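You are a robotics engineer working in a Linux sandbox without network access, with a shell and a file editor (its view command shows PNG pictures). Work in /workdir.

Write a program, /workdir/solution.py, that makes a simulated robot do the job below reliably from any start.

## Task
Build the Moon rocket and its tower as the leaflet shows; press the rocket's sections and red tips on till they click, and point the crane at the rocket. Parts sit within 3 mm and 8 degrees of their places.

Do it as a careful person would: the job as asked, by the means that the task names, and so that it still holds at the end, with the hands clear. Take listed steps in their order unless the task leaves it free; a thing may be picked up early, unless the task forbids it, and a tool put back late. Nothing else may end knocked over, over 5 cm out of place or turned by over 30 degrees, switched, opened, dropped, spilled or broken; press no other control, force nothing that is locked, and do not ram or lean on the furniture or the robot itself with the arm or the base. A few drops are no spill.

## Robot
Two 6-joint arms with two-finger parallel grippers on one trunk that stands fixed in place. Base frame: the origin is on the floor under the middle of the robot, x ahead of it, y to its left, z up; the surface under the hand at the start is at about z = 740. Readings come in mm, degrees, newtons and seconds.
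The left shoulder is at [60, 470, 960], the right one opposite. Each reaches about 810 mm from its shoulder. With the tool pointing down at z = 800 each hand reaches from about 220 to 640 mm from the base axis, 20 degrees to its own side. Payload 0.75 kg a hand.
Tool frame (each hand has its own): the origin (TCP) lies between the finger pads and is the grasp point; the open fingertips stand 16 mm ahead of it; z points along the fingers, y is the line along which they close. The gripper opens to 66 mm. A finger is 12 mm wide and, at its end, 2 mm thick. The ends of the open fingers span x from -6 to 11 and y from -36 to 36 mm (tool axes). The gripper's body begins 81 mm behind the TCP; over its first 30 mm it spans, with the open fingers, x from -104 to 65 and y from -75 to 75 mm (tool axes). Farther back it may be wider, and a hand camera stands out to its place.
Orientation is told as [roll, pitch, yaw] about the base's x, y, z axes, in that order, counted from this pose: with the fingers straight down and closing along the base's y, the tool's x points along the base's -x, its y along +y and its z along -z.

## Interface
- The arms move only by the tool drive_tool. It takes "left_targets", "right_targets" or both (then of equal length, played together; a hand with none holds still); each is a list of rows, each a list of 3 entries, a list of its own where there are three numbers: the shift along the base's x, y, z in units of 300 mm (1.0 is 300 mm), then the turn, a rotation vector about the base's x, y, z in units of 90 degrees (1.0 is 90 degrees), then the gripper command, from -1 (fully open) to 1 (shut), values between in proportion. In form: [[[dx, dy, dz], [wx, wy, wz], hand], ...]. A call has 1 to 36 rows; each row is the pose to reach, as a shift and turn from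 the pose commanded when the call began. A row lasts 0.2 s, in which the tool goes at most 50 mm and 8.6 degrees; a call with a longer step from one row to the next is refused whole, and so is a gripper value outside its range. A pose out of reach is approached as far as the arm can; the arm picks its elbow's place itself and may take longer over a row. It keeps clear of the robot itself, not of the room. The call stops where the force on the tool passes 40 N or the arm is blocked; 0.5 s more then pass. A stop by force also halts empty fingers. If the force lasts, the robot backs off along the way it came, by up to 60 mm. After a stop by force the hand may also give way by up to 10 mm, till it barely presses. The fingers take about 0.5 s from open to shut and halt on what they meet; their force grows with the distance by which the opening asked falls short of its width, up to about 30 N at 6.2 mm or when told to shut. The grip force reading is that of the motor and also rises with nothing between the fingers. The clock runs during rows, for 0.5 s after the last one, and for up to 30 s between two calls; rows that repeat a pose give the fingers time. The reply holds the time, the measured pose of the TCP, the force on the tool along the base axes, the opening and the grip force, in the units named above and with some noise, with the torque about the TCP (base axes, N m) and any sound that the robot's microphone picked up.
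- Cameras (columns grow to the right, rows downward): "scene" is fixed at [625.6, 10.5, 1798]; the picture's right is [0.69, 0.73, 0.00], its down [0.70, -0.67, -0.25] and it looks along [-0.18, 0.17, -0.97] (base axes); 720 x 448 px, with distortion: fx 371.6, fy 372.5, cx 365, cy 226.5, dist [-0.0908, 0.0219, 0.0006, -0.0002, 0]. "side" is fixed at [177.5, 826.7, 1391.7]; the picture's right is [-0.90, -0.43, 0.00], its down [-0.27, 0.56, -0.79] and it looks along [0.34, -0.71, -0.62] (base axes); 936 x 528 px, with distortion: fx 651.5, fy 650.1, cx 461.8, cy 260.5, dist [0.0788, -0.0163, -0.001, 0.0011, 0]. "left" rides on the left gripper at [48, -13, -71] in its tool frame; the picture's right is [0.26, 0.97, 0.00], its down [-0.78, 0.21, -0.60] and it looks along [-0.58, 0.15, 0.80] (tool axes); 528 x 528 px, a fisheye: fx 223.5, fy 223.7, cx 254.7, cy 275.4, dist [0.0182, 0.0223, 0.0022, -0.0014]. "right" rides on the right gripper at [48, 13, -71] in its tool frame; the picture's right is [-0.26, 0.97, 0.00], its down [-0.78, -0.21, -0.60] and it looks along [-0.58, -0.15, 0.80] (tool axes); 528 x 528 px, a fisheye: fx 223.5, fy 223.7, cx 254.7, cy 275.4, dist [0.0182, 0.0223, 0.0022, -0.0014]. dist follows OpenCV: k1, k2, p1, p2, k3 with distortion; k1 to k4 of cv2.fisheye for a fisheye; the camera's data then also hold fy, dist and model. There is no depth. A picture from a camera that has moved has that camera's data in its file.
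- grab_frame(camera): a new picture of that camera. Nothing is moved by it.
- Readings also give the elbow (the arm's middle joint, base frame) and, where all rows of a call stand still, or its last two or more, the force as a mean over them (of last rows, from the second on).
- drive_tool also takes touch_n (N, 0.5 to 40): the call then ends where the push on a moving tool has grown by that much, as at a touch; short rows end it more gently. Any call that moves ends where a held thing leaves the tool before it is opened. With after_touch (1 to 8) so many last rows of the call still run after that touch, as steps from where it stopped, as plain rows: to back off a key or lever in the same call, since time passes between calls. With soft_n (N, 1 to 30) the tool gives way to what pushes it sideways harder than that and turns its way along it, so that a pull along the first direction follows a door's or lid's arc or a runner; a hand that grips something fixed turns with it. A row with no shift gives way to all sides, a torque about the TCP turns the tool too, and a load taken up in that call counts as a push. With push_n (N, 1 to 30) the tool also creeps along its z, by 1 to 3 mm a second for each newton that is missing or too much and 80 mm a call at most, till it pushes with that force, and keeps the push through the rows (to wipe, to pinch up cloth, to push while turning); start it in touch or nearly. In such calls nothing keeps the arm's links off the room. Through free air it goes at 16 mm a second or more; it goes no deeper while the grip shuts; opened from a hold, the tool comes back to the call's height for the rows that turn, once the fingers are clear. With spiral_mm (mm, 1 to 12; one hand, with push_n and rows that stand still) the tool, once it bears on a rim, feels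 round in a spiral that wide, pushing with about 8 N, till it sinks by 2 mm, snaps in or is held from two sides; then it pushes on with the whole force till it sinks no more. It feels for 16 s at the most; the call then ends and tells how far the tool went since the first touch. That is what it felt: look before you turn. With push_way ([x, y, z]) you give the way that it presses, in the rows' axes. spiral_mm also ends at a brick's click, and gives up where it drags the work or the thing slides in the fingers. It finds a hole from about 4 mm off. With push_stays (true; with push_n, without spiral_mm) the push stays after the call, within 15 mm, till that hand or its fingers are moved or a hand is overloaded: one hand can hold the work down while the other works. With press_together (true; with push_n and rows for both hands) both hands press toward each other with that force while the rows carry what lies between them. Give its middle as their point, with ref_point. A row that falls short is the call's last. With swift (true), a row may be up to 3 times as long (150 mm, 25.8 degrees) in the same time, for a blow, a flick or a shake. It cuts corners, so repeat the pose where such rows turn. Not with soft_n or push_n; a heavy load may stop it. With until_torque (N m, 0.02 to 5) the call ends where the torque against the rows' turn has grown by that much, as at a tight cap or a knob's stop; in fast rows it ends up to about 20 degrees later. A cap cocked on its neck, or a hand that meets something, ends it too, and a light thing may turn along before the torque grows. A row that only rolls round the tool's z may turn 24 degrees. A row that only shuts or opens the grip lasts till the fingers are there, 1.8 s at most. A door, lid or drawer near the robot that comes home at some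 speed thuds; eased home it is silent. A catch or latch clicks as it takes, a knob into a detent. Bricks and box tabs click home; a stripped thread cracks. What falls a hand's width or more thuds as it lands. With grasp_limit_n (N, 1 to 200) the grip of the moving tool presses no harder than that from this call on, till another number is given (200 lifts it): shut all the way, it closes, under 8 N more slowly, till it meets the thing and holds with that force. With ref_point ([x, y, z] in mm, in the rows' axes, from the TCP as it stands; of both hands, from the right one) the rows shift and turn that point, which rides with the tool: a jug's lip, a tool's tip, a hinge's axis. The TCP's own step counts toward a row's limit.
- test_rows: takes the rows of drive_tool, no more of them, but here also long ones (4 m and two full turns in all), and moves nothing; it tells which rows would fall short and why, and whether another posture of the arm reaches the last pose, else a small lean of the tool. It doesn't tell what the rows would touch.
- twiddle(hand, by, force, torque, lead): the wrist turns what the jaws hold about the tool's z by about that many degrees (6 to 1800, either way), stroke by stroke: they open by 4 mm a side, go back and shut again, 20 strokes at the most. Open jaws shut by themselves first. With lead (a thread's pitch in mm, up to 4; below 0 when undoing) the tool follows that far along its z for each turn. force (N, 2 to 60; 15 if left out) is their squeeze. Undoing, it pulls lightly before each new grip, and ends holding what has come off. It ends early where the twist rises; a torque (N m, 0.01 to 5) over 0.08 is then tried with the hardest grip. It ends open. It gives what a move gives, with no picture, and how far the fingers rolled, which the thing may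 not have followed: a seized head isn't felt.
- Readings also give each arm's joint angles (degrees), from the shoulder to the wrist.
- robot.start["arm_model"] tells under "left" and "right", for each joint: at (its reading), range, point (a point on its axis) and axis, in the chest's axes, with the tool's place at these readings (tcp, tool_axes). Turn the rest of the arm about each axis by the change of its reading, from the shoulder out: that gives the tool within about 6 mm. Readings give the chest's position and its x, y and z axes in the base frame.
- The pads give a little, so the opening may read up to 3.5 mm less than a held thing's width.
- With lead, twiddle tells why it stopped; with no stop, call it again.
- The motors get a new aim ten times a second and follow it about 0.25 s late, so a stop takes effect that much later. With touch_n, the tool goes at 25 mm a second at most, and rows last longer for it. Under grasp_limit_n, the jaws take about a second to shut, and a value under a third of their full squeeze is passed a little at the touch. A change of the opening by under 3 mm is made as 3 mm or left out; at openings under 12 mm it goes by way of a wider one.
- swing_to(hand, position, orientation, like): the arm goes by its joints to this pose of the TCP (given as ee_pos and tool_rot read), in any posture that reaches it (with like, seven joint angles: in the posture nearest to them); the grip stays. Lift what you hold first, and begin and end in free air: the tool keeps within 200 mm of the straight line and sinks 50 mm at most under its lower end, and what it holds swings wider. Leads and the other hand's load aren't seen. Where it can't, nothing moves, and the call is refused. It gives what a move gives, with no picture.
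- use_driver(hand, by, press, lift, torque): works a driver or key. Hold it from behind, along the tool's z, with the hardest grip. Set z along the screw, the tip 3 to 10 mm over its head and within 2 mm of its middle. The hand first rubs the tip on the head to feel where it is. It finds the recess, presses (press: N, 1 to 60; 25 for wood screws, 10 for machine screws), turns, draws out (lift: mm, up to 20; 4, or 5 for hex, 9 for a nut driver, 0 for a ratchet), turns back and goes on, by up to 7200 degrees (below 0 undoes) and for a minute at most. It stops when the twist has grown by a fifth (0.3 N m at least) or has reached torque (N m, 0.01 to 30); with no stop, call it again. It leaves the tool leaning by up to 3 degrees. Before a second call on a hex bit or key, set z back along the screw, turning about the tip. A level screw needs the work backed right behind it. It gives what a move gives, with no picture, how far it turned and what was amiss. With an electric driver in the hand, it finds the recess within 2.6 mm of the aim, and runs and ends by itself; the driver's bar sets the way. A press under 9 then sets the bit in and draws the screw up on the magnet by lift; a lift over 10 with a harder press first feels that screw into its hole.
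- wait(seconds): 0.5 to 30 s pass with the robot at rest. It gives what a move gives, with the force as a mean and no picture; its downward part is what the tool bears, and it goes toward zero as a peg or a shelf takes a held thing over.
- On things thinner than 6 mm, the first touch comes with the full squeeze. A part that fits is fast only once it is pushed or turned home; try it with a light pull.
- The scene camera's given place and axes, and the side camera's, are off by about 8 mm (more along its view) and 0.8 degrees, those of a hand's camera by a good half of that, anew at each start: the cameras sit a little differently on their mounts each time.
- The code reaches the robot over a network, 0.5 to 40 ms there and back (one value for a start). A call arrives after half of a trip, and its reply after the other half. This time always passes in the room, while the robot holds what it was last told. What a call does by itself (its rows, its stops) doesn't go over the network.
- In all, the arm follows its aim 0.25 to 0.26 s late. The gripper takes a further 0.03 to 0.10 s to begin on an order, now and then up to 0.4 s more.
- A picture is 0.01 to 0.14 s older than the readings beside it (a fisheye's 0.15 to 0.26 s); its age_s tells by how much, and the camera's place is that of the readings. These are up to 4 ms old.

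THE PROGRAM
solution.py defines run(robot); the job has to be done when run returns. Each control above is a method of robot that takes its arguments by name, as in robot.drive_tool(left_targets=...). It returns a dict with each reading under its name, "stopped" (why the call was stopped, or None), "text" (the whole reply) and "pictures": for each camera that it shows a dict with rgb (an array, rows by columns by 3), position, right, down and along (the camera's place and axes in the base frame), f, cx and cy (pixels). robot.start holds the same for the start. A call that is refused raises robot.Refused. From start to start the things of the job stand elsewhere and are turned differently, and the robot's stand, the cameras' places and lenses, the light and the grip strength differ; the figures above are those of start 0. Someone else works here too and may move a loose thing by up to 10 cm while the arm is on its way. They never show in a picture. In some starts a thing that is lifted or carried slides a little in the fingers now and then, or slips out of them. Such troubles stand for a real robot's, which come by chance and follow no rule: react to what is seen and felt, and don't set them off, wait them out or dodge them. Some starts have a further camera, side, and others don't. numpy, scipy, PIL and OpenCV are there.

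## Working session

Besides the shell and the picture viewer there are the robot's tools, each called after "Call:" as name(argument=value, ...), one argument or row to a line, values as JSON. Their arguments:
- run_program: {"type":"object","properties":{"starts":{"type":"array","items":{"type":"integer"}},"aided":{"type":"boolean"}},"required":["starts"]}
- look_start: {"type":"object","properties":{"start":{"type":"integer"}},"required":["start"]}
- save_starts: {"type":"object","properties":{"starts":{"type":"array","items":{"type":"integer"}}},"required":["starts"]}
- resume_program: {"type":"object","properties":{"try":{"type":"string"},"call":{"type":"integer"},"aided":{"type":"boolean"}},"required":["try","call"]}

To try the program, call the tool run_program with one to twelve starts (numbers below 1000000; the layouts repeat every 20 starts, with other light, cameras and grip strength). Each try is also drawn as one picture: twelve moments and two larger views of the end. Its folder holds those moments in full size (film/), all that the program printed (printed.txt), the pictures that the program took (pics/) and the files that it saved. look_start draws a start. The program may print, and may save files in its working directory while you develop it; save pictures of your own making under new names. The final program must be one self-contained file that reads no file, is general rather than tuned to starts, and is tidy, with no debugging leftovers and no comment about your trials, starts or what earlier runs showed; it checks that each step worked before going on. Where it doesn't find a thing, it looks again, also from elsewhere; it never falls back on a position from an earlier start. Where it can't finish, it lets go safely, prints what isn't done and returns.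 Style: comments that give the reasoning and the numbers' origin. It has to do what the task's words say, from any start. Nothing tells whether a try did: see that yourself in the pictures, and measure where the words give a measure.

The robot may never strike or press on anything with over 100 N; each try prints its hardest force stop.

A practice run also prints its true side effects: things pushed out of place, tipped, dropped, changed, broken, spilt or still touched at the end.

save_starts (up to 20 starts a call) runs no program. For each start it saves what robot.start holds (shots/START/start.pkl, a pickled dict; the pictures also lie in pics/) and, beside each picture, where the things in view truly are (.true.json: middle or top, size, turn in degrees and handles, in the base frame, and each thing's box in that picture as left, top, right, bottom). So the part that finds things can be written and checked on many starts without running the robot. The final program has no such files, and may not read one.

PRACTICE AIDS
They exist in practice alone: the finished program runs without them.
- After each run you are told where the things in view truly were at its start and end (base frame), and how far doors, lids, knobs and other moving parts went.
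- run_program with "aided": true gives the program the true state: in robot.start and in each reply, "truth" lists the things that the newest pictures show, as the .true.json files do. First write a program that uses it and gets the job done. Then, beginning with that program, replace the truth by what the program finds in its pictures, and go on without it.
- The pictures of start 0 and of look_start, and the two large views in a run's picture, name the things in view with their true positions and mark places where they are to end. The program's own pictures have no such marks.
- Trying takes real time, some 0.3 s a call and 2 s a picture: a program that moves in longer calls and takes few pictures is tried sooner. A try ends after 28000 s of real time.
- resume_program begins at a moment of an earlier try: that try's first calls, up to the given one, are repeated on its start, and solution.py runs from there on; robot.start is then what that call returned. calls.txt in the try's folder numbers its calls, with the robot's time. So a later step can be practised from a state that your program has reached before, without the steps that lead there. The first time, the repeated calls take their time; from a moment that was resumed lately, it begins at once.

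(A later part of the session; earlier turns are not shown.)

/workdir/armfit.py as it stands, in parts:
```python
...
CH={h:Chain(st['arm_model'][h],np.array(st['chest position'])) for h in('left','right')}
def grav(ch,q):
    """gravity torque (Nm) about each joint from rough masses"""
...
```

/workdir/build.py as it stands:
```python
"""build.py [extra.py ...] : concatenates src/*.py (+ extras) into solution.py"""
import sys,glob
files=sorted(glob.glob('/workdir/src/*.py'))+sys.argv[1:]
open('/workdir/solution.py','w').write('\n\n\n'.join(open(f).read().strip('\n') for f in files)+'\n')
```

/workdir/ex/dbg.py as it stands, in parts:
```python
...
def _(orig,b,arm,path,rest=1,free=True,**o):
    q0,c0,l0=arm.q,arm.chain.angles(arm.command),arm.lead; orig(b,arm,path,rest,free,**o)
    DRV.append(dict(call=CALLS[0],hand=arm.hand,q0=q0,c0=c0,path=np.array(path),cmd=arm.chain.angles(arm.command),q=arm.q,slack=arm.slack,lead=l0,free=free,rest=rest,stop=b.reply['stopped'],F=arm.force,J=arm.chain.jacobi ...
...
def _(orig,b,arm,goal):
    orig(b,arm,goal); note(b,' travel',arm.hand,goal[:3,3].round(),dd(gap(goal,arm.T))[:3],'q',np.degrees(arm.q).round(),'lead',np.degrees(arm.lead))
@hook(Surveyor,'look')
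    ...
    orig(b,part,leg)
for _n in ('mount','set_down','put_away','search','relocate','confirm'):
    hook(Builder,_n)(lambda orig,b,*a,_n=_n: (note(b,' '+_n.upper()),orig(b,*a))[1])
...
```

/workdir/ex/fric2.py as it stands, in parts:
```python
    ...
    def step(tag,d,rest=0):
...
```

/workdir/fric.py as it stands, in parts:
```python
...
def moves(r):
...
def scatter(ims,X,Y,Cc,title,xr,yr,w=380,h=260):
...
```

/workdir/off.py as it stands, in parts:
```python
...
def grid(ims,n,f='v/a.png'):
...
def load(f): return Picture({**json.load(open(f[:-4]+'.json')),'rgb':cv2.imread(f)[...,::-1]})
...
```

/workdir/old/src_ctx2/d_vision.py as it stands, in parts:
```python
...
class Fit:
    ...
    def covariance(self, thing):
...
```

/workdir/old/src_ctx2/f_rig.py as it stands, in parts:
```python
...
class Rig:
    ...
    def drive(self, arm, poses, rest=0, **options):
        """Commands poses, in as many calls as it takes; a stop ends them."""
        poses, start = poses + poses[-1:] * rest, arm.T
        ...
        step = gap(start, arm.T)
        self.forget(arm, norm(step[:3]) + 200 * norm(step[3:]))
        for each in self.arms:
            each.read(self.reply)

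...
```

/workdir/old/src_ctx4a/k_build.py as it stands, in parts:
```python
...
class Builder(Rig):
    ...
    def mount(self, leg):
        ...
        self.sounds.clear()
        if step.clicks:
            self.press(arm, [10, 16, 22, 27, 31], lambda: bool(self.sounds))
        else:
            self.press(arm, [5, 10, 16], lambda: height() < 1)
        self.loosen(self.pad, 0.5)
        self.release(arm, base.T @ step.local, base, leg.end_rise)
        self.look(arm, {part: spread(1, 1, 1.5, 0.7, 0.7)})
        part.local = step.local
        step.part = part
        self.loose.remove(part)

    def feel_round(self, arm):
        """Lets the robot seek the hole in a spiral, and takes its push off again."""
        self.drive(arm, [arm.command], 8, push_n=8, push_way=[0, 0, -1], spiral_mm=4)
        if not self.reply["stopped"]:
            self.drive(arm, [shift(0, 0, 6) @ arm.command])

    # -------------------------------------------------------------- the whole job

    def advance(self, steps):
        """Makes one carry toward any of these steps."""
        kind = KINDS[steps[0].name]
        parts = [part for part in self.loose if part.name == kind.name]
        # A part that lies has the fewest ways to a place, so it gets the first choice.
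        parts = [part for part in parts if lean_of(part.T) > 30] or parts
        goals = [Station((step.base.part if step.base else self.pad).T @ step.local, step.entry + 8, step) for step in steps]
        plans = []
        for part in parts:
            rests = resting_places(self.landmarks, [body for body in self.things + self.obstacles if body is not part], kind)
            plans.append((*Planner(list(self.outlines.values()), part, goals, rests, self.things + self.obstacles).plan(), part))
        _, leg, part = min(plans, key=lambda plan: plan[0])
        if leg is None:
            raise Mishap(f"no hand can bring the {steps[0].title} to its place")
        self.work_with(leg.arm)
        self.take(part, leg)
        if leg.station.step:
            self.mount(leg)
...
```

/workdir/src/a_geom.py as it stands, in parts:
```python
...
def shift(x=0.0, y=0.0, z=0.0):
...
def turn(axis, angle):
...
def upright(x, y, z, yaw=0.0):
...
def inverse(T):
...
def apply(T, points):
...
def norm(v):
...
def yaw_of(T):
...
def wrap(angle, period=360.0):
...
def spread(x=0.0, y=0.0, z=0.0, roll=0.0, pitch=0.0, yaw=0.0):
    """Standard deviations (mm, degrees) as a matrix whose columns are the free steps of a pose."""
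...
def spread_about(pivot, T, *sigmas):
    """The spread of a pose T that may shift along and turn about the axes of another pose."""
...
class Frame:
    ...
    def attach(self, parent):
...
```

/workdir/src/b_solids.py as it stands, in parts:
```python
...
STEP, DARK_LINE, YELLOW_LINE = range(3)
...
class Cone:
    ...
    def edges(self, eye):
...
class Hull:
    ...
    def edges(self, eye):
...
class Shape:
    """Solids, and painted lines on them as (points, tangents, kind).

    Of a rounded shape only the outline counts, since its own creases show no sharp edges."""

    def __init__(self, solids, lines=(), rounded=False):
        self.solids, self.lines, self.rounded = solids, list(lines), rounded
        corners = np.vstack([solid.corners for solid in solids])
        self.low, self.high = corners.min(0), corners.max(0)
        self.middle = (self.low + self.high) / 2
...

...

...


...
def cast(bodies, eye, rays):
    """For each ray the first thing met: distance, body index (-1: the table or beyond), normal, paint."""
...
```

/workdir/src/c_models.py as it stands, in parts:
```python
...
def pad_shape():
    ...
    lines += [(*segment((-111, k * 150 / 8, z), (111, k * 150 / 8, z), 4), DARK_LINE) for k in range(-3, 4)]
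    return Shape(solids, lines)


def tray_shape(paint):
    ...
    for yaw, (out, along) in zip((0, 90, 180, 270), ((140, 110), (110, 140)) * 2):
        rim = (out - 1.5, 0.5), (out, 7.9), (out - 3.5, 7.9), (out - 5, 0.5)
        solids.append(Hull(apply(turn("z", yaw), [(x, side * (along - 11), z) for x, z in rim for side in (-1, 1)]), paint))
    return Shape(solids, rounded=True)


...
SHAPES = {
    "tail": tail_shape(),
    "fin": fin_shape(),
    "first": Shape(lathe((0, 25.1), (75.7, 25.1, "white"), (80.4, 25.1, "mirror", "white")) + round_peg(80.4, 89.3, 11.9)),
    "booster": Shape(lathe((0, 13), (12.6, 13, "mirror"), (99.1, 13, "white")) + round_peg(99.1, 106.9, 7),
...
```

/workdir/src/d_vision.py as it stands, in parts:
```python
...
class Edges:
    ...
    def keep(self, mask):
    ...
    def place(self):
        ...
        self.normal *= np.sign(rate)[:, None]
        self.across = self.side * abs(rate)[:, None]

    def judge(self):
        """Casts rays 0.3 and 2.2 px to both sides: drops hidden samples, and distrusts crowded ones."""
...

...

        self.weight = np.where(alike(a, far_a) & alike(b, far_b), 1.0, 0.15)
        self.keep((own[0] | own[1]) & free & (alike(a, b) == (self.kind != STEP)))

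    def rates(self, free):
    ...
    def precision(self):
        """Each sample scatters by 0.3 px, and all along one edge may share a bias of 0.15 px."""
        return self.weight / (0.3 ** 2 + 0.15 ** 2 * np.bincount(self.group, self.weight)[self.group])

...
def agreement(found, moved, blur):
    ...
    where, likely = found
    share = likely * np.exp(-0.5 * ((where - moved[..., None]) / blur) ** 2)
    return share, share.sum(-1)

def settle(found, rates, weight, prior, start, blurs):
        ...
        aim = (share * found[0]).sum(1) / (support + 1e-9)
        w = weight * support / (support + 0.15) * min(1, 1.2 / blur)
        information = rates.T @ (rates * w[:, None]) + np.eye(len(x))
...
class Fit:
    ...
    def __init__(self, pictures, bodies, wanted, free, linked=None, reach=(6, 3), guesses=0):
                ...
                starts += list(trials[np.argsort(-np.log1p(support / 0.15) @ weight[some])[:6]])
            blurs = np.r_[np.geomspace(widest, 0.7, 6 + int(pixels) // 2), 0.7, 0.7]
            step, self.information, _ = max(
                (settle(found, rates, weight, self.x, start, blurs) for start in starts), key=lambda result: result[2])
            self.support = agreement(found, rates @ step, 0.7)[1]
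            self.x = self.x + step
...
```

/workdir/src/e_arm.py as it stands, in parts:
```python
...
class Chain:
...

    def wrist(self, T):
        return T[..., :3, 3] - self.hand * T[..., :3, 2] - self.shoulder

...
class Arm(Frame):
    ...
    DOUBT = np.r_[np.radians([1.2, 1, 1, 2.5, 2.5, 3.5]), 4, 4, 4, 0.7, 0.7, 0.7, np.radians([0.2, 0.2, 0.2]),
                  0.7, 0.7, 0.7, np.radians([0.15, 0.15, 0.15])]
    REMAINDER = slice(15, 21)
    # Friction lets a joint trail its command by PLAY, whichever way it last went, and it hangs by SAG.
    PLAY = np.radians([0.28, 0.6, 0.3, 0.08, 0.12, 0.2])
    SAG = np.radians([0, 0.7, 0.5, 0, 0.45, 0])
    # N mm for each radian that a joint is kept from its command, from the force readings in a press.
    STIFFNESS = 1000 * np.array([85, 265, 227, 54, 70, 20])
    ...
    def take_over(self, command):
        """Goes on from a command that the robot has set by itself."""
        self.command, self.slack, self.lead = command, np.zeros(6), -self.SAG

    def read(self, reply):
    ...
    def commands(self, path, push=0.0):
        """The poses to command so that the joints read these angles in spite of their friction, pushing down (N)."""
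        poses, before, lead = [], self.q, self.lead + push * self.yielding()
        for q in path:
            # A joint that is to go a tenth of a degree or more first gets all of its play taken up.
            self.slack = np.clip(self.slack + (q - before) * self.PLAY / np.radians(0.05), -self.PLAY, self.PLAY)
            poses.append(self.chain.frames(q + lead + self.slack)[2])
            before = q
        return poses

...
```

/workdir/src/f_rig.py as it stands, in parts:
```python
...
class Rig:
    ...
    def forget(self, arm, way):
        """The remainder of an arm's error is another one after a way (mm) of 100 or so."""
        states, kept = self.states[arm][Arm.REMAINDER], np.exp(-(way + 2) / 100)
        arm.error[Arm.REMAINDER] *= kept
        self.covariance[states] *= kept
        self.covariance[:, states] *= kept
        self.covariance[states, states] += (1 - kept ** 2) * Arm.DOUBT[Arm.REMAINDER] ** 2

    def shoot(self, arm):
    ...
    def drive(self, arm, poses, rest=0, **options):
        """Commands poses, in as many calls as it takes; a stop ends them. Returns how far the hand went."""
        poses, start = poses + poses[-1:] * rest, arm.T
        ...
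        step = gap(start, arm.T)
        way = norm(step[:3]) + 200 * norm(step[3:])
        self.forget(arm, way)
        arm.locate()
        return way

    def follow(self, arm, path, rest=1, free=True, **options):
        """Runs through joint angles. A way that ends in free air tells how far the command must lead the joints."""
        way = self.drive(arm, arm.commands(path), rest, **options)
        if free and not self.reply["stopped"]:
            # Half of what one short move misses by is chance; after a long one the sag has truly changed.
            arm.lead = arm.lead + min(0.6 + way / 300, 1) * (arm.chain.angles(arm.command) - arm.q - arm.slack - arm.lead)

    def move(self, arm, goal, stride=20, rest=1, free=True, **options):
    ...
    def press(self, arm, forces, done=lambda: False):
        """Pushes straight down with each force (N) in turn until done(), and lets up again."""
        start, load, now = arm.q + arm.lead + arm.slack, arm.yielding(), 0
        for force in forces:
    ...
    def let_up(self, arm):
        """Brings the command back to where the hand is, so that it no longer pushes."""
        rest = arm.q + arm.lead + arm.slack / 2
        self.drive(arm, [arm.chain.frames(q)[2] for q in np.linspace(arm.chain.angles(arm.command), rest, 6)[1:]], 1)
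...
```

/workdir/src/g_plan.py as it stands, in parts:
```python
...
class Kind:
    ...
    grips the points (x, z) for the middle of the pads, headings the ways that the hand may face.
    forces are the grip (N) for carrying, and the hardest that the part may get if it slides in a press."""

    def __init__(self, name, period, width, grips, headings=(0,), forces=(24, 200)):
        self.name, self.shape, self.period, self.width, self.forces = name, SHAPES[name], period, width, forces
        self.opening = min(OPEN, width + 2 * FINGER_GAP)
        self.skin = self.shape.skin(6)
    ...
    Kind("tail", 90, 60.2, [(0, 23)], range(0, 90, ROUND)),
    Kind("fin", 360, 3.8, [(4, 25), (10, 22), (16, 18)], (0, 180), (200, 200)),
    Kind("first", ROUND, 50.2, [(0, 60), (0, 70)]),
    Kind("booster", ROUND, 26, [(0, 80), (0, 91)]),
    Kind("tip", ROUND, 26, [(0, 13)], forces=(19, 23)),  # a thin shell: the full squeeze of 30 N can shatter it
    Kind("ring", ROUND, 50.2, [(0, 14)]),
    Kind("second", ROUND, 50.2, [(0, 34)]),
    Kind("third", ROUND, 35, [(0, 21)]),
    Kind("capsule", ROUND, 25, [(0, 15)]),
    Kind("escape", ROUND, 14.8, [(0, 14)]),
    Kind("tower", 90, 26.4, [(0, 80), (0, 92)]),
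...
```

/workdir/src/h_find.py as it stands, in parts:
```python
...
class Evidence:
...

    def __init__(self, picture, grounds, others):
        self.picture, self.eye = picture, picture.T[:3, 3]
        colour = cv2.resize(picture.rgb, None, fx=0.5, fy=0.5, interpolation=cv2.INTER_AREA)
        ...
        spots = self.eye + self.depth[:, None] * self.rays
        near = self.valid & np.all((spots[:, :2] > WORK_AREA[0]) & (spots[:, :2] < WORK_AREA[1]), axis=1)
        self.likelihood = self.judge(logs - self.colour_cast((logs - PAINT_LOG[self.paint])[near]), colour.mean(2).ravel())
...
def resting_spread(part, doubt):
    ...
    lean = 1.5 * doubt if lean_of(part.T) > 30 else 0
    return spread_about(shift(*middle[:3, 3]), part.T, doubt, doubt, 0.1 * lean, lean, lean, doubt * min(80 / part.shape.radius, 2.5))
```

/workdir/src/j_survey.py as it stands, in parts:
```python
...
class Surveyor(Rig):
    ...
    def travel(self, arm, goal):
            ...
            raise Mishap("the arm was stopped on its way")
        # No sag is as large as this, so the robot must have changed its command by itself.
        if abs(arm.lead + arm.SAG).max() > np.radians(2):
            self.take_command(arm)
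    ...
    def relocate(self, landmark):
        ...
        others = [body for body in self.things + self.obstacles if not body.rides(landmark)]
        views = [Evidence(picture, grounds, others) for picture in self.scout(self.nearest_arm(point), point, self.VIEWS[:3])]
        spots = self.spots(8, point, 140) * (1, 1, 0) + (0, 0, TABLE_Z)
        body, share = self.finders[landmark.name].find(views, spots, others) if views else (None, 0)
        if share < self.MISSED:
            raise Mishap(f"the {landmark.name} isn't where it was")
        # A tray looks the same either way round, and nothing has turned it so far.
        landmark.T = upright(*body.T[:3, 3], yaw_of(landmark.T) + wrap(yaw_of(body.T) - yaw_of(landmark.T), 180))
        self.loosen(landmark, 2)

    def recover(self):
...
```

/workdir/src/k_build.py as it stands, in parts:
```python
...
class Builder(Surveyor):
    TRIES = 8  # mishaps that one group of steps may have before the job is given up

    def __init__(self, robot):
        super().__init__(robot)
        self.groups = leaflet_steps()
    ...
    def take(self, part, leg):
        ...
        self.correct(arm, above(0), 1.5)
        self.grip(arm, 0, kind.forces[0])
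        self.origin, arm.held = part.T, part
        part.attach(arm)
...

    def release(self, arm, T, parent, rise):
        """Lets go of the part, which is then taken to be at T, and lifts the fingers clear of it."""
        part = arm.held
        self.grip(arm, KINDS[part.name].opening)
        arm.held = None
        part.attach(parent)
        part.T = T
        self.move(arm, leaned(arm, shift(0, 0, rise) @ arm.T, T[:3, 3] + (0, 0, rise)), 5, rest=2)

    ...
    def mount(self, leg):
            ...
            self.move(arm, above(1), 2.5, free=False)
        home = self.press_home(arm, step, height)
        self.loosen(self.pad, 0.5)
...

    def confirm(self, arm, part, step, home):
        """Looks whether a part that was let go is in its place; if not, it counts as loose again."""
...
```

View /workdir/v/a.png

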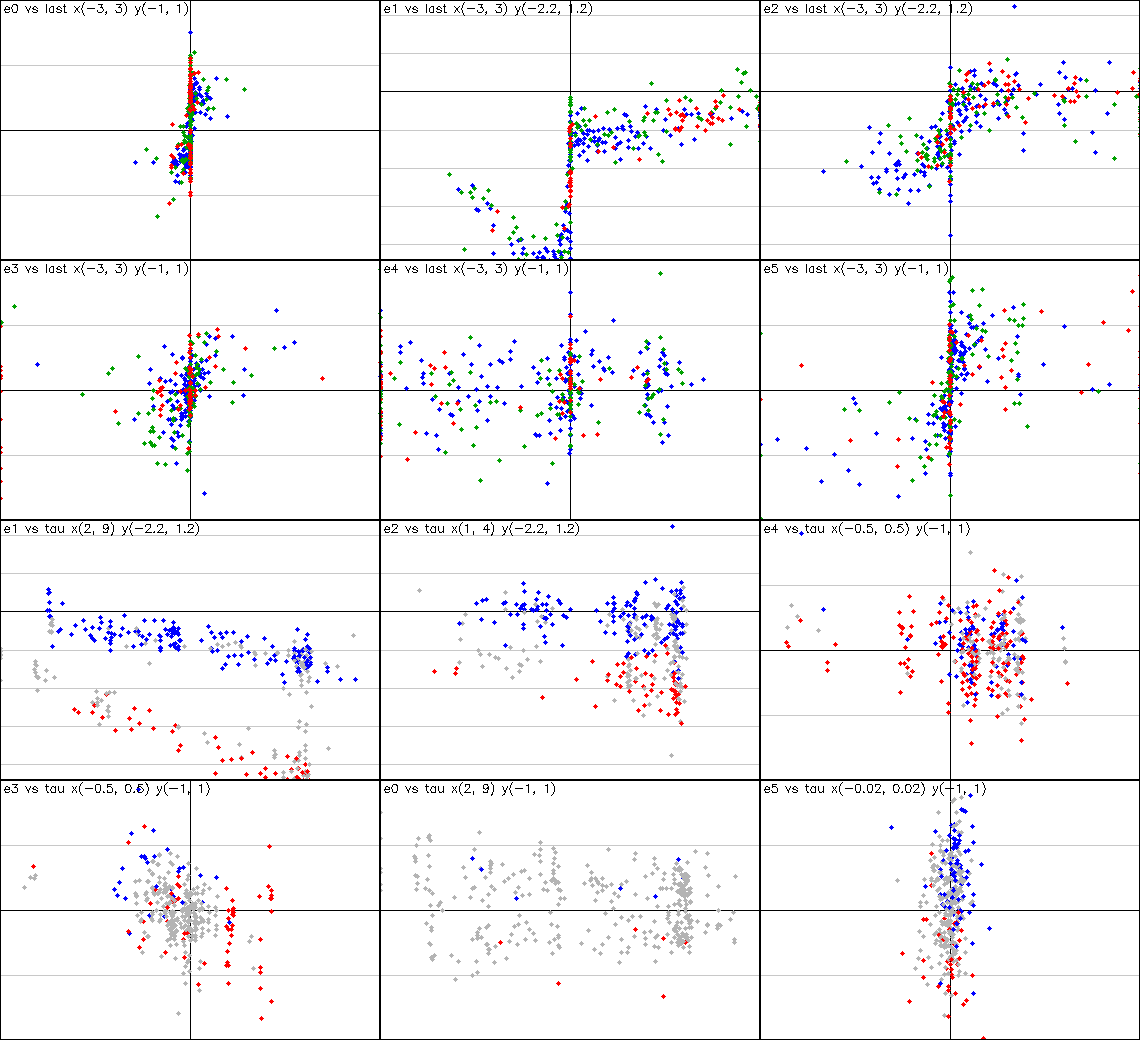

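```bash
cd /workdir && export OMP_NUM_THREADS=1 && python - <<'E'
from fric import *
RR=['015_start21','015_start22','015_start25']
def lev(d):
    P,A,T=CH[d['hand']].frames(d['q']); return T
for r in RR:
  for hand in ('left','right'):
    D=[d for d in moves(r) if d['hand']==hand]
    if len(D)<12: continue
    print(r,hand,len(D)); 
    for d in D: d['res']=np.full(6,np.nan)
    for j in range(6):
        S=[d for d in D if abs(d['last'][j])>.15 and d['dq'][j]*d['last'][j]>0 or abs(d['dq'][j])>.15 and abs(d['slack'][j])==Arm.PLAY[j] and d['slack'][j]*d['dq'][j]>0 and abs(d['want'][j])<15]
        s=np.array([np.sign(d['slack'][j]) for d in S]); t=np.array([d['tau'][j] for d in S]); e=np.array([d['e'][j] for d in S])
        A=np.c_[s*0+1,t,s,s*abs(t)] if j in(1,2) else np.c_[s*0+1,t,s] if j in(3,4) else np.c_[s*0+1,s]
        if len(S)<6: continue
        x=np.linalg.lstsq(A,e,rcond=None)[0]; res=e-A@x
        for d,v in zip(S,res): d['res'][j]=v
        print('  j',j,len(S),x,'sd %.2f'%res.std())
    if hand=='left':
        R=np.array([d['res'] for d in D]); M=np.ma.masked_invalid(R)
        print(np.ma.corrcoef(M.T).filled(0))
        small=np.array([norm(d['want'])<12 for d in D[1:]])
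        print('lag1',[round(float(np.ma.corrcoef(M[:-1,j][small],M[1:,j][small])[0,1]),2) for j in range(6)])
E
```

```text
015_start21 left 170
  j 0 69 [-0.01  0.21] sd 0.08
  j 1 124 [-0.15 -0.17  0.25  0.07] sd 0.13
  j 2 131 [ 0.02 -0.17  0.37  0.02] sd 0.24
  j 3 94 [-0.03 -0.98  0.08] sd 0.18
  j 4 136 [ 0.05 -0.22  0.04] sd 0.21
  j 5 90 [-0.03  0.28] sd 0.21
[[ 1.    0.03 -0.1  -0.26  0.1   0.55]
 [ 0.03  1.   -0.69 -0.19  0.64  0.08]
 [-0.1  -0.69  1.    0.32 -0.81 -0.14]
 [-0.26 -0.19  0.32  1.   -0.09 -0.65]
 [ 0.1   0.64 -0.81 -0.09  1.    0.06]
 [ 0.55  0.08 -0.14 -0.65  0.06  1.  ]]
lag1 [0.33, 0.04, 0.35, -0.2, 0.29, 0.11]
015_start22 left 119
  j 0 57 [0.06 0.25] sd 0.13
  j 1 90 [ 0.12 -0.2   0.2   0.07] sd 0.16
  j 2 78 [ 0.02 -0.18  0.33 -0.01] sd 0.20
  j 3 67 [-0.02 -1.69  0.09] sd 0.23
  j 4 87 [ 0.01 -0.61  0.07] sd 0.22
  j 5 54 [0.03 0.23] sd 0.31
[[ 1.    0.22 -0.04 -0.47 -0.08  0.55]
 [ 0.22  1.   -0.74 -0.02  0.47  0.06]
 [-0.04 -0.74  1.    0.23 -0.58 -0.37]
 [-0.47 -0.02  0.23  1.    0.16 -1.01]
 [-0.08  0.47 -0.58  0.16  1.    0.02]
 [ 0.55  0.06 -0.37 -1.01  0.02  1.  ]]
lag1 [-0.3, 0.54, 0.29, 0.18, 0.11, 0.13]
015_start25 left 75
  j 0 50 [0.04 0.3 ] sd 0.11
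  j 1 53 [ 0.04 -0.19  0.15  0.09] sd 0.13
  j 2 43 [-0.24 -0.07  0.5  -0.05] sd 0.20
  j 3 42 [ 0.05 -0.66  0.09] sd 0.30
  j 4 48 [ 0.03 -0.58  0.06] sd 0.21
  j 5 40 [0.04 0.23] sd 0.35
[[ 1.   -0.05  0.05  0.02  0.11  0.19]
 [-0.05  1.   -0.56 -0.05  0.42 -0.  ]
 [ 0.05 -0.56  1.   -0.49 -0.88  0.6 ]
 [ 0.02 -0.05 -0.49  1.    0.22 -0.93]
 [ 0.11  0.42 -0.88  0.22  1.   -0.29]
 [ 0.19 -0.    0.6  -0.93 -0.29  1.  ]]
lag1 [0.24, 0.4, 0.47, 0.13, 0.1, 0.42]
015_start25 right 19
  j 0 11 [-0.14  0.25] sd 0.16
  j 1 10 [ 0.12 -0.19  0.07  0.1 ] sd 0.14
  j 2 13 [-0.45 -0.06  1.24 -0.29] sd 0.19
  j 3 14 [-0.01 -0.73  0.08] sd 0.21
  j 4 12 [ 0.08 -0.13  0.03] sd 0.27
  j 5 10 [-0.    0.16] sd 0.28
```

```bash
cd /workdir && export OMP_NUM_THREADS=1 && python - <<'E'
from fric import *
RR=['015_start21','015_start22','015_start25']
D=[d for r in RR for d in moves(r)]
def model(d):
    t=d['tau']; s=d['slack']/Arm.PLAY
    return np.array([0,-.185,-.17,-1,-.5,0])*t+s*(np.array([.25,.2,.35,.08,.06,.25])+np.array([0,.075,0,0,0,0])*abs(t))
X=[];Y=[];Z=[]
for d in D:
    s=d['slack']/Arm.PLAY
    if np.all((abs(s[:3])==1)&(d['dq'][:3]*s[:3]>.1)) or norm(d['want'])>20 and np.all(abs(s[1:3])==1):
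        r=np.radians(d['e']-model(d)); h=turn('z',-np.degrees(d['q'][0]))[:3,:3]; R=np.kron(np.eye(2),h)
        y=R@d['J']@r; Y.append(np.r_[y[:3],np.degrees(y[3:])]); x=R@d['J']@np.radians(d['last']); X.append(np.r_[x[:3],np.degrees(x[3:])]); Z.append([norm(d['want']),d['rest'],CH[d['hand']].stretch(CH[d['hand']].frames(d['q'])[2])])
X,Y,Z=map(np.array,(X,Y,Z)); print(len(Y))
for nm,m in (('small',Z[:,0]<4),('mid',(Z[:,0]>4)&(Z[:,0]<20)),('big',Z[:,0]>20),('far',Z[:,2]>.93),('near',Z[:,2]<.8)): print(nm,m.sum(),Y[m].mean(0),Y[m].std(0))
print(np.corrcoef(Y.T))
ims=[]
for a,b in ((0,2),(0,4),(1,3),(2,4),(3,5),(0,1)): scatter(ims,Y[:,a],Y[:,b],[(255,0,0) if z<4 else (0,0,255) for z in Z[:,0]],'%d vs %d'%(b,a),(-3,3) if a<3 else (-1,1),(-3,3) if b<3 else (-1,1))
grid(ims,3)
E
```

```text
230
small 27 [-0.46 -0.24 -0.38 -0.05  0.13  0.06] [0.82 1.08 0.97 0.16 0.21 0.16]
mid 49 [-0.22 -0.05  0.12 -0.02  0.01  0.02] [0.76 0.69 0.81 0.12 0.18 0.16]
big 154 [-0.29  0.22 -0.31 -0.    0.1   0.  ] [0.79 1.06 0.7  0.12 0.18 0.16]
far 4 [-0.12 -2.56 -0.44 -0.06  0.04 -0.24] [0.72 2.12 1.5  0.1  0.26 0.21]
near 159 [-0.34  0.07 -0.31 -0.01  0.09  0.  ] [0.81 0.76 0.65 0.12 0.17 0.16]
[[ 1.   -0.01  0.39 -0.15 -0.42 -0.01]
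 [-0.01  1.    0.06  0.22 -0.06  0.43]
 [ 0.39  0.06  1.   -0.08 -0.43  0.04]
 [-0.15  0.22 -0.08  1.    0.04  0.1 ]
 [-0.42 -0.06 -0.43  0.04  1.   -0.  ]
 [-0.01  0.43  0.04  0.1  -0.    1.  ]]
```

View /workdir/v/a.png

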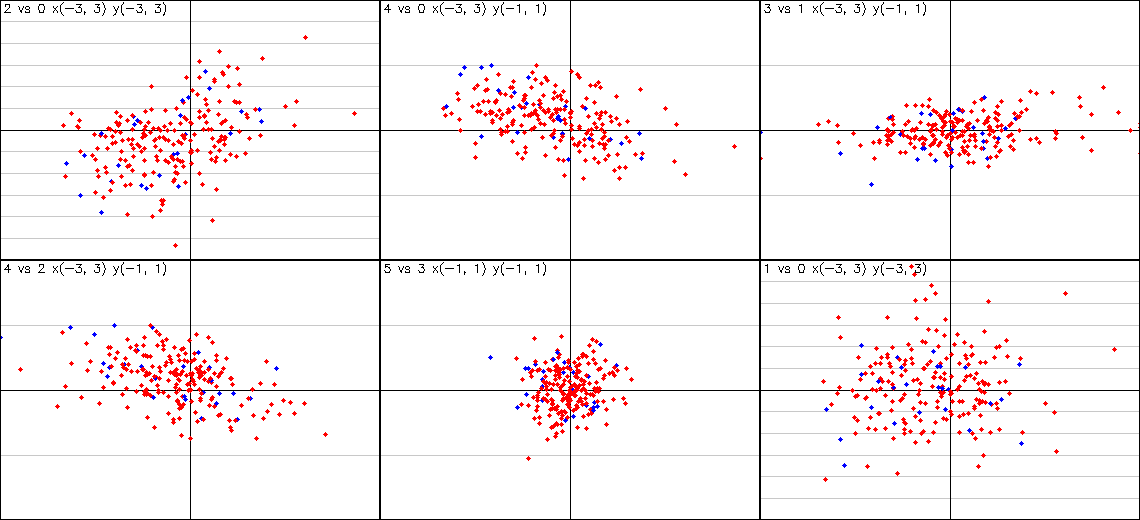

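```bash
cd /workdir && cp -r src old/src_ctx5a && python - <<'E'
import re
def sub(f,a,b,n=1):
    s=open('src/'+f).read(); assert s.count(a)>=1,(f,a); assert n==0 or s.count(a)==n,(f,a,s.count(a)); open('src/'+f,'w').write(s.replace(a,b))
# --- friction model
sub('e_arm.py','''    def wrist(self, T):
        return''','''    def burden(self, q):
        """The torques (N m) that the links' weights put on the joints, from a guess at their masses."""
        points, axes, tool = self.frames(q)
        links = (1, (points[1] + points[2]) / 2, 7.8), (2, 0.4 * points[2] + 0.6 * points[3], 7.2), \\
            (5, points[3] + 90 * tool[:3, 2] - 10 * tool[:3, 0], 6.5)  # the last joint before it, its middle, N
        return sum((np.cross(middle - points, (0, 0, -weight / 1000)) * axes).sum(1) * (np.arange(6) <= joint)
                   for joint, middle, weight in links)

    def wrist(self, T):
        return''')
sub('e_arm.py','''    # Friction lets a joint trail its command by PLAY, whichever way it last went, and it hangs by SAG.
    PLAY = np.radians([0.28, 0.6, 0.3, 0.08, 0.12, 0.2])
    SAG = np.radians([0, 0.7, 0.5, 0, 0.45, 0])
''','''    # Measured from commands and readings: a joint hangs by SAG for each N m that it bears, and friction lets it
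    # trail its command whichever way it last went, by PLAY and by DRAG for each N m.
    SAG = np.radians([0, 0.185, 0.165, 1, 0.45, 0])
    PLAY = np.radians([0.25, 0.2, 0.35, 0.08, 0.06, 0.25])
    DRAG = np.radians([0, 0.075, 0, 0, 0, 0])
''')
sub('e_arm.py','''0.7, 0.7, 0.7, np.radians([0.15, 0.15, 0.15])]''','''0.9, 0.9, 0.9, np.radians([0.2, 0.2, 0.2])]''')
sub('e_arm.py','''        self.command, self.slack, self.lead = command, np.zeros(6), -self.SAG
''','''        self.command, self.slack, self.bias = command, np.zeros(6), np.zeros(6)

    def lead(self, q, slack):
        """How far the command must lead the joints, when they have taken up this share (-1 to 1) of their play."""
        burden = self.chain.burden(q)
        return self.bias - self.SAG * burden + slack * (self.PLAY + self.DRAG * abs(burden))
''')
sub('e_arm.py','''        poses, before, lead = [], self.q, self.lead + push * self.yielding()
        for q in path:
            # A joint that is to go a tenth of a degree or more first gets all of its play taken up.
            self.slack = np.clip(self.slack + (q - before) * self.PLAY / np.radians(0.05), -self.PLAY, self.PLAY)
            poses.append(self.chain.frames(q + lead + self.slack)[2])
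            before = q
''','''        # The robot misses each command by 0.1 degrees or so. A joint that is right already is better left to stick.
        moving = abs(np.array(path) - self.q).max(0) > np.radians(0.06)
        poses, before, pushed = [], self.q, push * self.yielding()
        for q in path:
            self.slack = moving * np.clip(self.slack + (q - before) / np.radians(0.03), -1, 1)
            poses.append(self.chain.frames(q + pushed + self.lead(q, self.slack))[2])
            before = q
''')
sub('f_rig.py','''            # Half of what one short move misses by is chance; after a long one the sag has truly changed.
            arm.lead = arm.lead + min(0.6 + way / 300, 1) * (arm.chain.angles(arm.command) - arm.q - arm.slack - arm.lead)
''','''            # Most of what one move misses by is chance, so only a part of it is learned.
            arm.bias += 0.45 * (arm.chain.angles(arm.command) - arm.q - arm.lead(arm.q, arm.slack))
''')
sub('f_rig.py','''        way = self.drive(arm, arm.commands(path), rest, **options)
''','''        self.drive(arm, arm.commands(path), rest, **options)
''')
sub('f_rig.py','''a stop ends them. Returns how far the hand went."""''','''a stop ends them."""''')
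sub('f_rig.py','''        way = norm(step[:3]) + 200 * norm(step[3:])
        self.forget(arm, way)
        arm.locate()
        return way
''','''        self.forget(arm, norm(step[:3]) + 200 * norm(step[3:]))
        arm.locate()
''')
sub('f_rig.py','arm.q + arm.lead + arm.slack, arm.yielding(), 0','arm.q + arm.lead(arm.q, arm.slack), arm.yielding(), 0')
sub('f_rig.py','rest = arm.q + arm.lead + arm.slack / 2','rest = arm.q + arm.lead(arm.q, arm.slack / 2)')
sub('f_rig.py','''        """The remainder of an arm's error is another one after a way (mm) of 100 or so."""
        states, kept = self.states[arm][Arm.REMAINDER], np.exp(-(way + 2) / 100)
        arm.error[Arm.REMAINDER] *= kept
        self.covariance[states] *= kept
        self.covariance[:, states] *= kept
        self.covariance[states, states] += (1 - kept ** 2) * Arm.DOUBT[Arm.REMAINDER] ** 2
''','''        """The remainder of an arm's error is another one after a way (mm) of 150 or so.

        The other errors are let to wander a little too, or many pictures from one place would make them too sure."""
        states, kept = self.states[arm][Arm.REMAINDER], np.exp(-(way / 150) ** 2)
        arm.error[Arm.REMAINDER] *= kept
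        arm.bias *= 0.5 + kept / 2
        self.covariance[states] *= kept
        self.covariance[:, states] *= kept
        self.covariance[states, states] += (1.02 - kept ** 2) * Arm.DOUBT[Arm.REMAINDER] ** 2
        self.covariance[self.states[arm], self.states[arm]] += (0.004 * Arm.DOUBT) ** 2
''')
sub('j_survey.py','''        # No sag is as large as this, so the robot must have changed its command by itself.
        if abs(arm.lead + arm.SAG).max() > np.radians(2):''','''        # No friction is as large as this, so the robot must have changed its command by itself.
        if abs(arm.q - path[-1]).max() > np.radians(2.5):''')
# --- model doubt
sub('b_solids.py','''    Of a rounded shape only the outline counts, since its own creases show no sharp edges."""

    def __init__(self, solids, lines=(), rounded=False):
        self.solids, self.lines, self.rounded = solids, list(lines), rounded
''','''    Of a rounded shape only the outline counts, since its own creases show no sharp edges.
    doubt is how far (mm) an edge of the true thing may seem to lie from the model's."""

    def __init__(self, solids, lines=(), rounded=False, doubt=0.1):
        self.solids, self.lines, self.rounded, self.doubt = solids, list(lines), rounded, doubt
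''')
sub('c_models.py','return Shape(solids, lines)','return Shape(solids, lines, doubt=0.25)')
sub('c_models.py','rim = (out - 1.5, 0.5), (out, 7.9), (out - 3.5, 7.9), (out - 5, 0.5)','rim = (out - 0.6, 0.5), (out - 0.2, 8.6), (out - 3.5, 8.6), (out - 5, 0.5)')
sub('c_models.py','return Shape(solids, rounded=True)','return Shape(solids, rounded=True, doubt=0.7)')
sub('d_vision.py','''        self.across = self.side * abs(rate)[:, None]
''','''        self.across = self.side * abs(rate)[:, None]
        self.doubt = np.array([body.shape.doubt for body in self.bodies])[self.owner] * abs(rate)
''')
sub('d_vision.py','''        self.keep((own[0] | own[1]) & free & (alike(a, b) == (self.kind != STEP)))
''','''        faint = (self.kind == DARK_LINE) & (norm(self.across) < 1.15)  # thinner than half a pixel
        self.keep((own[0] | own[1]) & free & ~faint & (alike(a, b) == (self.kind != STEP)))
''')
sub('d_vision.py','''may share a bias of 0.15 px."""
        return self.weight / (0.3 ** 2 + 0.15 ** 2 * np.bincount(self.group, self.weight)[self.group])''','''may share a bias of 0.15 px and the model's error."""
        return self.weight / (0.3 ** 2 + (0.15 ** 2 + self.doubt ** 2) * np.bincount(self.group, self.weight)[self.group])''')
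sub('d_vision.py','''((where - moved[..., None]) / blur) ** 2)''','''((where - moved[..., None]) / np.reshape(blur, (-1, 1))) ** 2)''')
sub('d_vision.py','''        w = weight * support / (support + 0.15) * min(1, 1.2 / blur)''','''        w = weight * support / (support + 0.15) * np.minimum(1, 1.7 * blurs[-1] / blur)''')
sub('d_vision.py','''            blurs = np.r_[np.geomspace(widest, 0.7, 6 + int(pixels) // 2), 0.7, 0.7]
''','''            doubt = np.concatenate([edges.doubt for edges in self.edges])
            blurs = np.hypot(np.r_[np.geomspace(widest, 0.7, 6 + int(pixels) // 2), 0.7, 0.7][:, None], 0.7 * doubt)
''')
sub('d_vision.py','self.support = agreement(found, rates @ step, 0.7)[1]','self.support = agreement(found, rates @ step, blurs[-1])[1]')
# --- leaning fins
sub('h_find.py','''    return spread_about(shift(*middle[:3, 3]), part.T, doubt, doubt, 0.1 * lean, lean, lean, doubt * min(80 / part.shape.radius, 2.5))''',
'''    free = spread_about(shift(*middle[:3, 3]), part.T, doubt, doubt, 0.1 * lean, lean, lean, doubt * min(80 / part.shape.radius, 2.5))
    if part.name == "fin" and not lean:  # its holder lets it lean by some 10 degrees either way
        free = np.c_[free, spread_about(part.T, part.T, 0, 0, 0, 2 * doubt)]
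    return free''')
# --- tint
sub('h_find.py','''    def __init__(self, picture, grounds, others):
        self.picture, self.eye''','''    def __init__(self, picture, grounds, others, former=()):
        """grounds are what things stand on, and former such grounds as have been moved a little."""
        self.picture, self.eye''')
sub('h_find.py','''        near = self.valid & np.all(''','''        near = self.valid & (cast(former, self.eye, self.rays)[1] < 0) & np.all(''')
sub('j_survey.py','''        views = [Evidence(picture, grounds, others) for picture in self.scout(self.nearest_arm(point), point, self.VIEWS[:3])]''','''        pictures = self.scout(self.nearest_arm(point), point, ((260, 0, 10), (230, -40, 10), (230, 40, 10)))
        views = [Evidence(picture, grounds, others, [landmark]) for picture in pictures]''')
sub('j_survey.py','''        if share < self.MISSED:
            raise Mishap(f"the {landmark.name} isn't where it was")
        # A tray looks the same either way round, and nothing has turned it so far.
        landmark.T = upright(*body.T[:3, 3], yaw_of(landmark.T) + wrap(yaw_of(body.T) - yaw_of(landmark.T), 180))
        self.loosen(landmark, 2)
''','''        if share > self.FOUND:
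            # A tray looks the same either way round, and a shove doesn't turn it so far.
            landmark.T = upright(*body.T[:3, 3], yaw_of(landmark.T) + wrap(yaw_of(body.T) - yaw_of(landmark.T), 180))
        elif landmark is self.pad:  # without a tray the work can go on, since each part is looked for by itself
            raise Mishap("the pad isn't to be found")
        self.loosen(landmark, 3)
''')
# --- shoulder press
sub('g_plan.py','''    forces are the grip (N) for carrying, and the hardest that the part may get if it slides in a press."""

    def __init__(self, name, period, width, grips, headings=(0,), forces=(24, 200)):
        self.name, self.shape, self.period, self.width, self.forces = name, SHAPES[name], period, width, forces
''','''    neck is the height of a shoulder that the fingertips can push on, and their opening there; force is the grip (N)."""

    def __init__(self, name, period, width, grips, headings=(0,), neck=None, force=24):
        self.name, self.shape, self.period, self.width = name, SHAPES[name], period, width
        self.neck, self.force = neck, force
''')
sub('g_plan.py','(0, 180), (200, 200))','(0, 180), force=200)')
sub('g_plan.py','[(0, 60), (0, 70)])','[(0, 60), (0, 70)], neck=(80.4, 22))')
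sub('g_plan.py','forces=(19, 23))','neck=(26, 9), force=19)')
sub('g_plan.py','50.2, [(0, 14)])','50.2, [(0, 14)], neck=(16.2, 22.5))')
sub('g_plan.py','[(0, 34)])','[(0, 34)], neck=(56.6, 16.5))')
sub('g_plan.py','[(0, 21)])','[(0, 21)], neck=(39.6, 12.5))')
sub('g_plan.py','[(0, 15)])','[(0, 15)], neck=(27.3, 5.5))')
sub('g_plan.py','14.8, [(0, 14)])','14.8, [(0, 14)], neck=(11.2, 9.5))')
sub('k_build.py','''        self.grip(arm, 0, kind.forces[0])
''','''        self.grip(arm, 0, kind.force)
        if part.parent in self.landmarks:  # the light tray follows a fin that is pulled aside in its holder
            self.loosen(part.parent, 3 if part.name == "fin" else 0.5)
''')
s=open('src/k_build.py').read()
a=s.index('        home = self.press_home(arm, step, height)'); b=s.index('    def confirm(')
s=s[:a]+'''        if step.clicks:
            # A hand that sinks past the seat without a click is sliding down the part.
            self.press(arm, self.PUSHES[1:], lambda: self.clicked() or height() < -2.5)
        else:
            self.press(arm, self.PUSHES[:4], lambda: height() < 0.5)
        self.loosen(self.pad, 0.7)
        tool = above(0)
        self.let_go(arm, seat(), base)
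        if step.clicks and not self.clicked():
            self.push_on_shoulder(arm, part, tool)
        self.move(arm, leaned(arm, shift(0, 0, leg.end_rise) @ tool, part.T[:3, 3] + (0, 0, leg.end_rise)), 5, rest=2)
        self.confirm(arm, part, step, self.clicked() or not step.clicks)

    def clicked(self):
        return any("snap" in sound or "click" in sound for sound in self.sounds)

    def push_on_shoulder(self, arm, part, tool):
        """Presses a part home whose fit is tighter than the pads' friction: with the fingertips, beside its neck."""
        kind = KINDS[part.name]
        height, opening = kind.neck
        finger = apply(inverse(part.T) @ tool, self.outlines[arm].finger + (0, opening / 2, 0))
        lowest = finger[norm(finger[:, :2]) < kind.width / 2 + 2, 2].min(initial=height)

        def poised():
            place = shift(0, 0, height + 3.5 - lowest) @ part.T
            return leaned(arm, place @ inverse(grasp), place[:3, 3])

        grasp = inverse(tool) @ part.T
        self.move(arm, poised(), 5, rest=2)
        self.look(self.shoot(arm), {part: spread(0.5, 0.5, 0.5)})
        self.correct(arm, poised(), 1.2, 3)
        self.grip(arm, opening, 16)
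        self.press(arm, self.PUSHES, lambda: self.clicked() or arm.T[2, 3] < poised()[2, 3] - 11)
        self.grip(arm, kind.opening)

'''+s[b:]
s=s.replace('''    def release(self, arm, T, parent, rise):
        """Lets go of the part, which is then taken to be at T, and lifts the fingers clear of it."""
        part = arm.held
        self.grip(arm, KINDS[part.name].opening)
        arm.held = None
        part.attach(parent)
        part.T = T
''','''    def let_go(self, arm, T, parent):
        """Opens the fingers; the part is then taken to be at T."""
        part, arm.held = arm.held, None
        self.grip(arm, KINDS[part.name].opening)
        part.attach(parent)
        part.T = T

    def release(self, arm, T, parent, rise):
        """Lets go of the part and lifts the fingers clear of it."""
        self.let_go(arm, T, parent)
''')
s=s.replace('''given up

''','''given up
    PUSHES = 5, 10, 16, 21, 26, 30, 34, 37  # N; push fits take up to about 25

''',1)
open('src/k_build.py','w').write(s)
s=open('ex/dbg.py').read()
s=s.replace('arm.chain.angles(arm.command),arm.lead;','arm.chain.angles(arm.command),arm.bias.copy();').replace("'lead',np.degrees(arm.lead))","'bias',np.degrees(arm.bias))").replace("'confirm')","'confirm','push_on_shoulder')")
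open('ex/dbg.py','w').write(s)
E
sed -i 's/d\[.slack.\]\/Arm.PLAY/d["slack"]/' armfit.py
export OMP_NUM_THREADS=1; python - <<'E'
from armfit import *
ch=CH['left']
for q in ([0,.7,1,0,1.2,0],[0,0,2.2,.5,.9,1],[0,1,.8,1,.6,2]): print(grav(ch,np.array(q)),ch.burden(np.array(q)))
E
cat tplan.py | head -60
```

```text
[ 0.    7.63  3.43 -0.    0.2   0.  ] [0.   7.62 3.42 0.   0.2  0.  ]
[ 0.    3.75  2.71 -0.13  0.02  0.01] [ 0.    3.75  2.7  -0.13  0.02  0.01]
[ 0.    8.58  3.57 -0.26  0.17 -0.  ] [ 0.    8.57  3.56 -0.26  0.17 -0.  ]
from lib import *
from truth import things
KEY={'tail section':'tail','red tail fin':'fin','first stage':'first','strap-on booster':'booster','black interstage ring':'ring','second stage':'second','third stage':'third','silver capsule':'capsule','tower section':'tower','yellow crane':'crane'}
def world(i,rng):
    TT=things(i); g=lambda n:[t for t in TT if n in t['name']]
    tr=g('pad')[0]; pad=Body('pad',pad_shape(),upright(*tr['centre'][:2],740,tr['yaw']))
    a=g('first')[0]; b=g('second')[0]
    trays=[Body('green',tray_shape('green'),upright(*a['centre'][:2],740,a['yaw']+90)@shift(-92,-62)),Body('blue',tray_shape('blue'),upright(*b['centre'][:2],740,b['yaw']+90)@shift(-92,-62))]
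    parts=[]
    rel={'tail':[(0,66,-90)],'fin':[(x,y,-90) for x in(-108,-67) for y in(48,-48)],'first':[(92,62,0)],'booster':[(95,-13,0),(95,-73,0)],'tip':[(3,-13,0),(3,-73,0)],
         'ring':[(-92,62,0)],'second':[(92,62,0)],'third':[(0,70,0)],'capsule':[(-92,-12,0)],'escape':[(-92,-76,0)],'tower':[(95,-15,0),(95,-75,0)]}
    for k,l in rel.items():
        for x,y,yaw in l: parts.append(Body(k,SHAPES[k],trays[k not in('tail','fin','first','booster','tip')].T@upright(x,y,4,yaw)))
    c=g('crane'); parts.append(Body('crane',SHAPES['crane'],upright(*c[0]['centre'][:2],744,c[0]['yaw'])))
    t=[p for p in parts if p.name=='tip'][rng.integers(2)]; t.T=t.T@upright(0,0,13,rng.uniform(0,360))@turn('y',95)@shift(0,0,-13)
    return pad,trays,parts
if __name__=='__main__':
  for i in map(int,sys.argv[1:]):
    s=pickle.load(open(f'shots/{i}/start.pkl','rb')); arms=[Arm(h,s) for h in('left','right')]; O=[Outline(a) for a in arms]
    pad,trays,parts=world(i,np.random.default_rng(i)); loose=list(parts); out=[]; t0=time.time()
    for group in leaflet_steps():
        for _ in group:
            todo=[st for st in group if st.part is None]; k=KINDS[todo[0].name]
            c=[p for p in loose if p.name==k.name]; c=[p for p in c if lean_of(p.T)>30] or c
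            goals=[Station((st.base.part if st.base else pad).T@st.local,st.entry+8,st) for st in todo]
            R=[]
            for p in c[:2]:
                rests=resting_places([pad]+trays,[x for x in [pad]+parts if x is not p],k)
                P=Planner(O,p,goals,rests,[pad]+trays+parts); R.append((*P.plan(),p,P))
            cost,leg,p,P=min(R,key=lambda r:r[0])
            if leg is None: out.append(k.name+':FAIL'); st=todo[0]
            else:
                st=P.stations[P.series[-1][0]].step
                out.append('%s:%.1f'%(k.name[:4],cost-4)+''.join('%s%+d'%('LR'[a],round(bearing([-k.holds[h][2,2],(k.holds[h][:3,2]@np.cross(k.holds[h][:3,1],(0,0,1)))]))) for _,a,h,_ in P.series[::2])+('' if P.tested.sum()<300 else '#%d'%P.tested.sum()))
            st.part=p; p.T=(st.base.part if st.base else pad).T@st.local; loose.remove(p)
    print(i,'%.0fs'%(time.time()-t0),' '.join(out),flush=True)
```

```bash
cd /workdir && python build.py ex/dbg.py && OMP_NUM_THREADS=1 python -c "
import pickle,solution as s
class R: start=pickle.load(open('shots/2/start.pkl','rb')); Refused=Exception
b=s.Builder(R()); a=b.arms[0]; print(a.mount[:3,3], len(a.commands(a.line(a.T,s.shift(0,0,-30)@a.T,5))))
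"
```

```text
[ 50.8 -14.7 -79.7] 7
```

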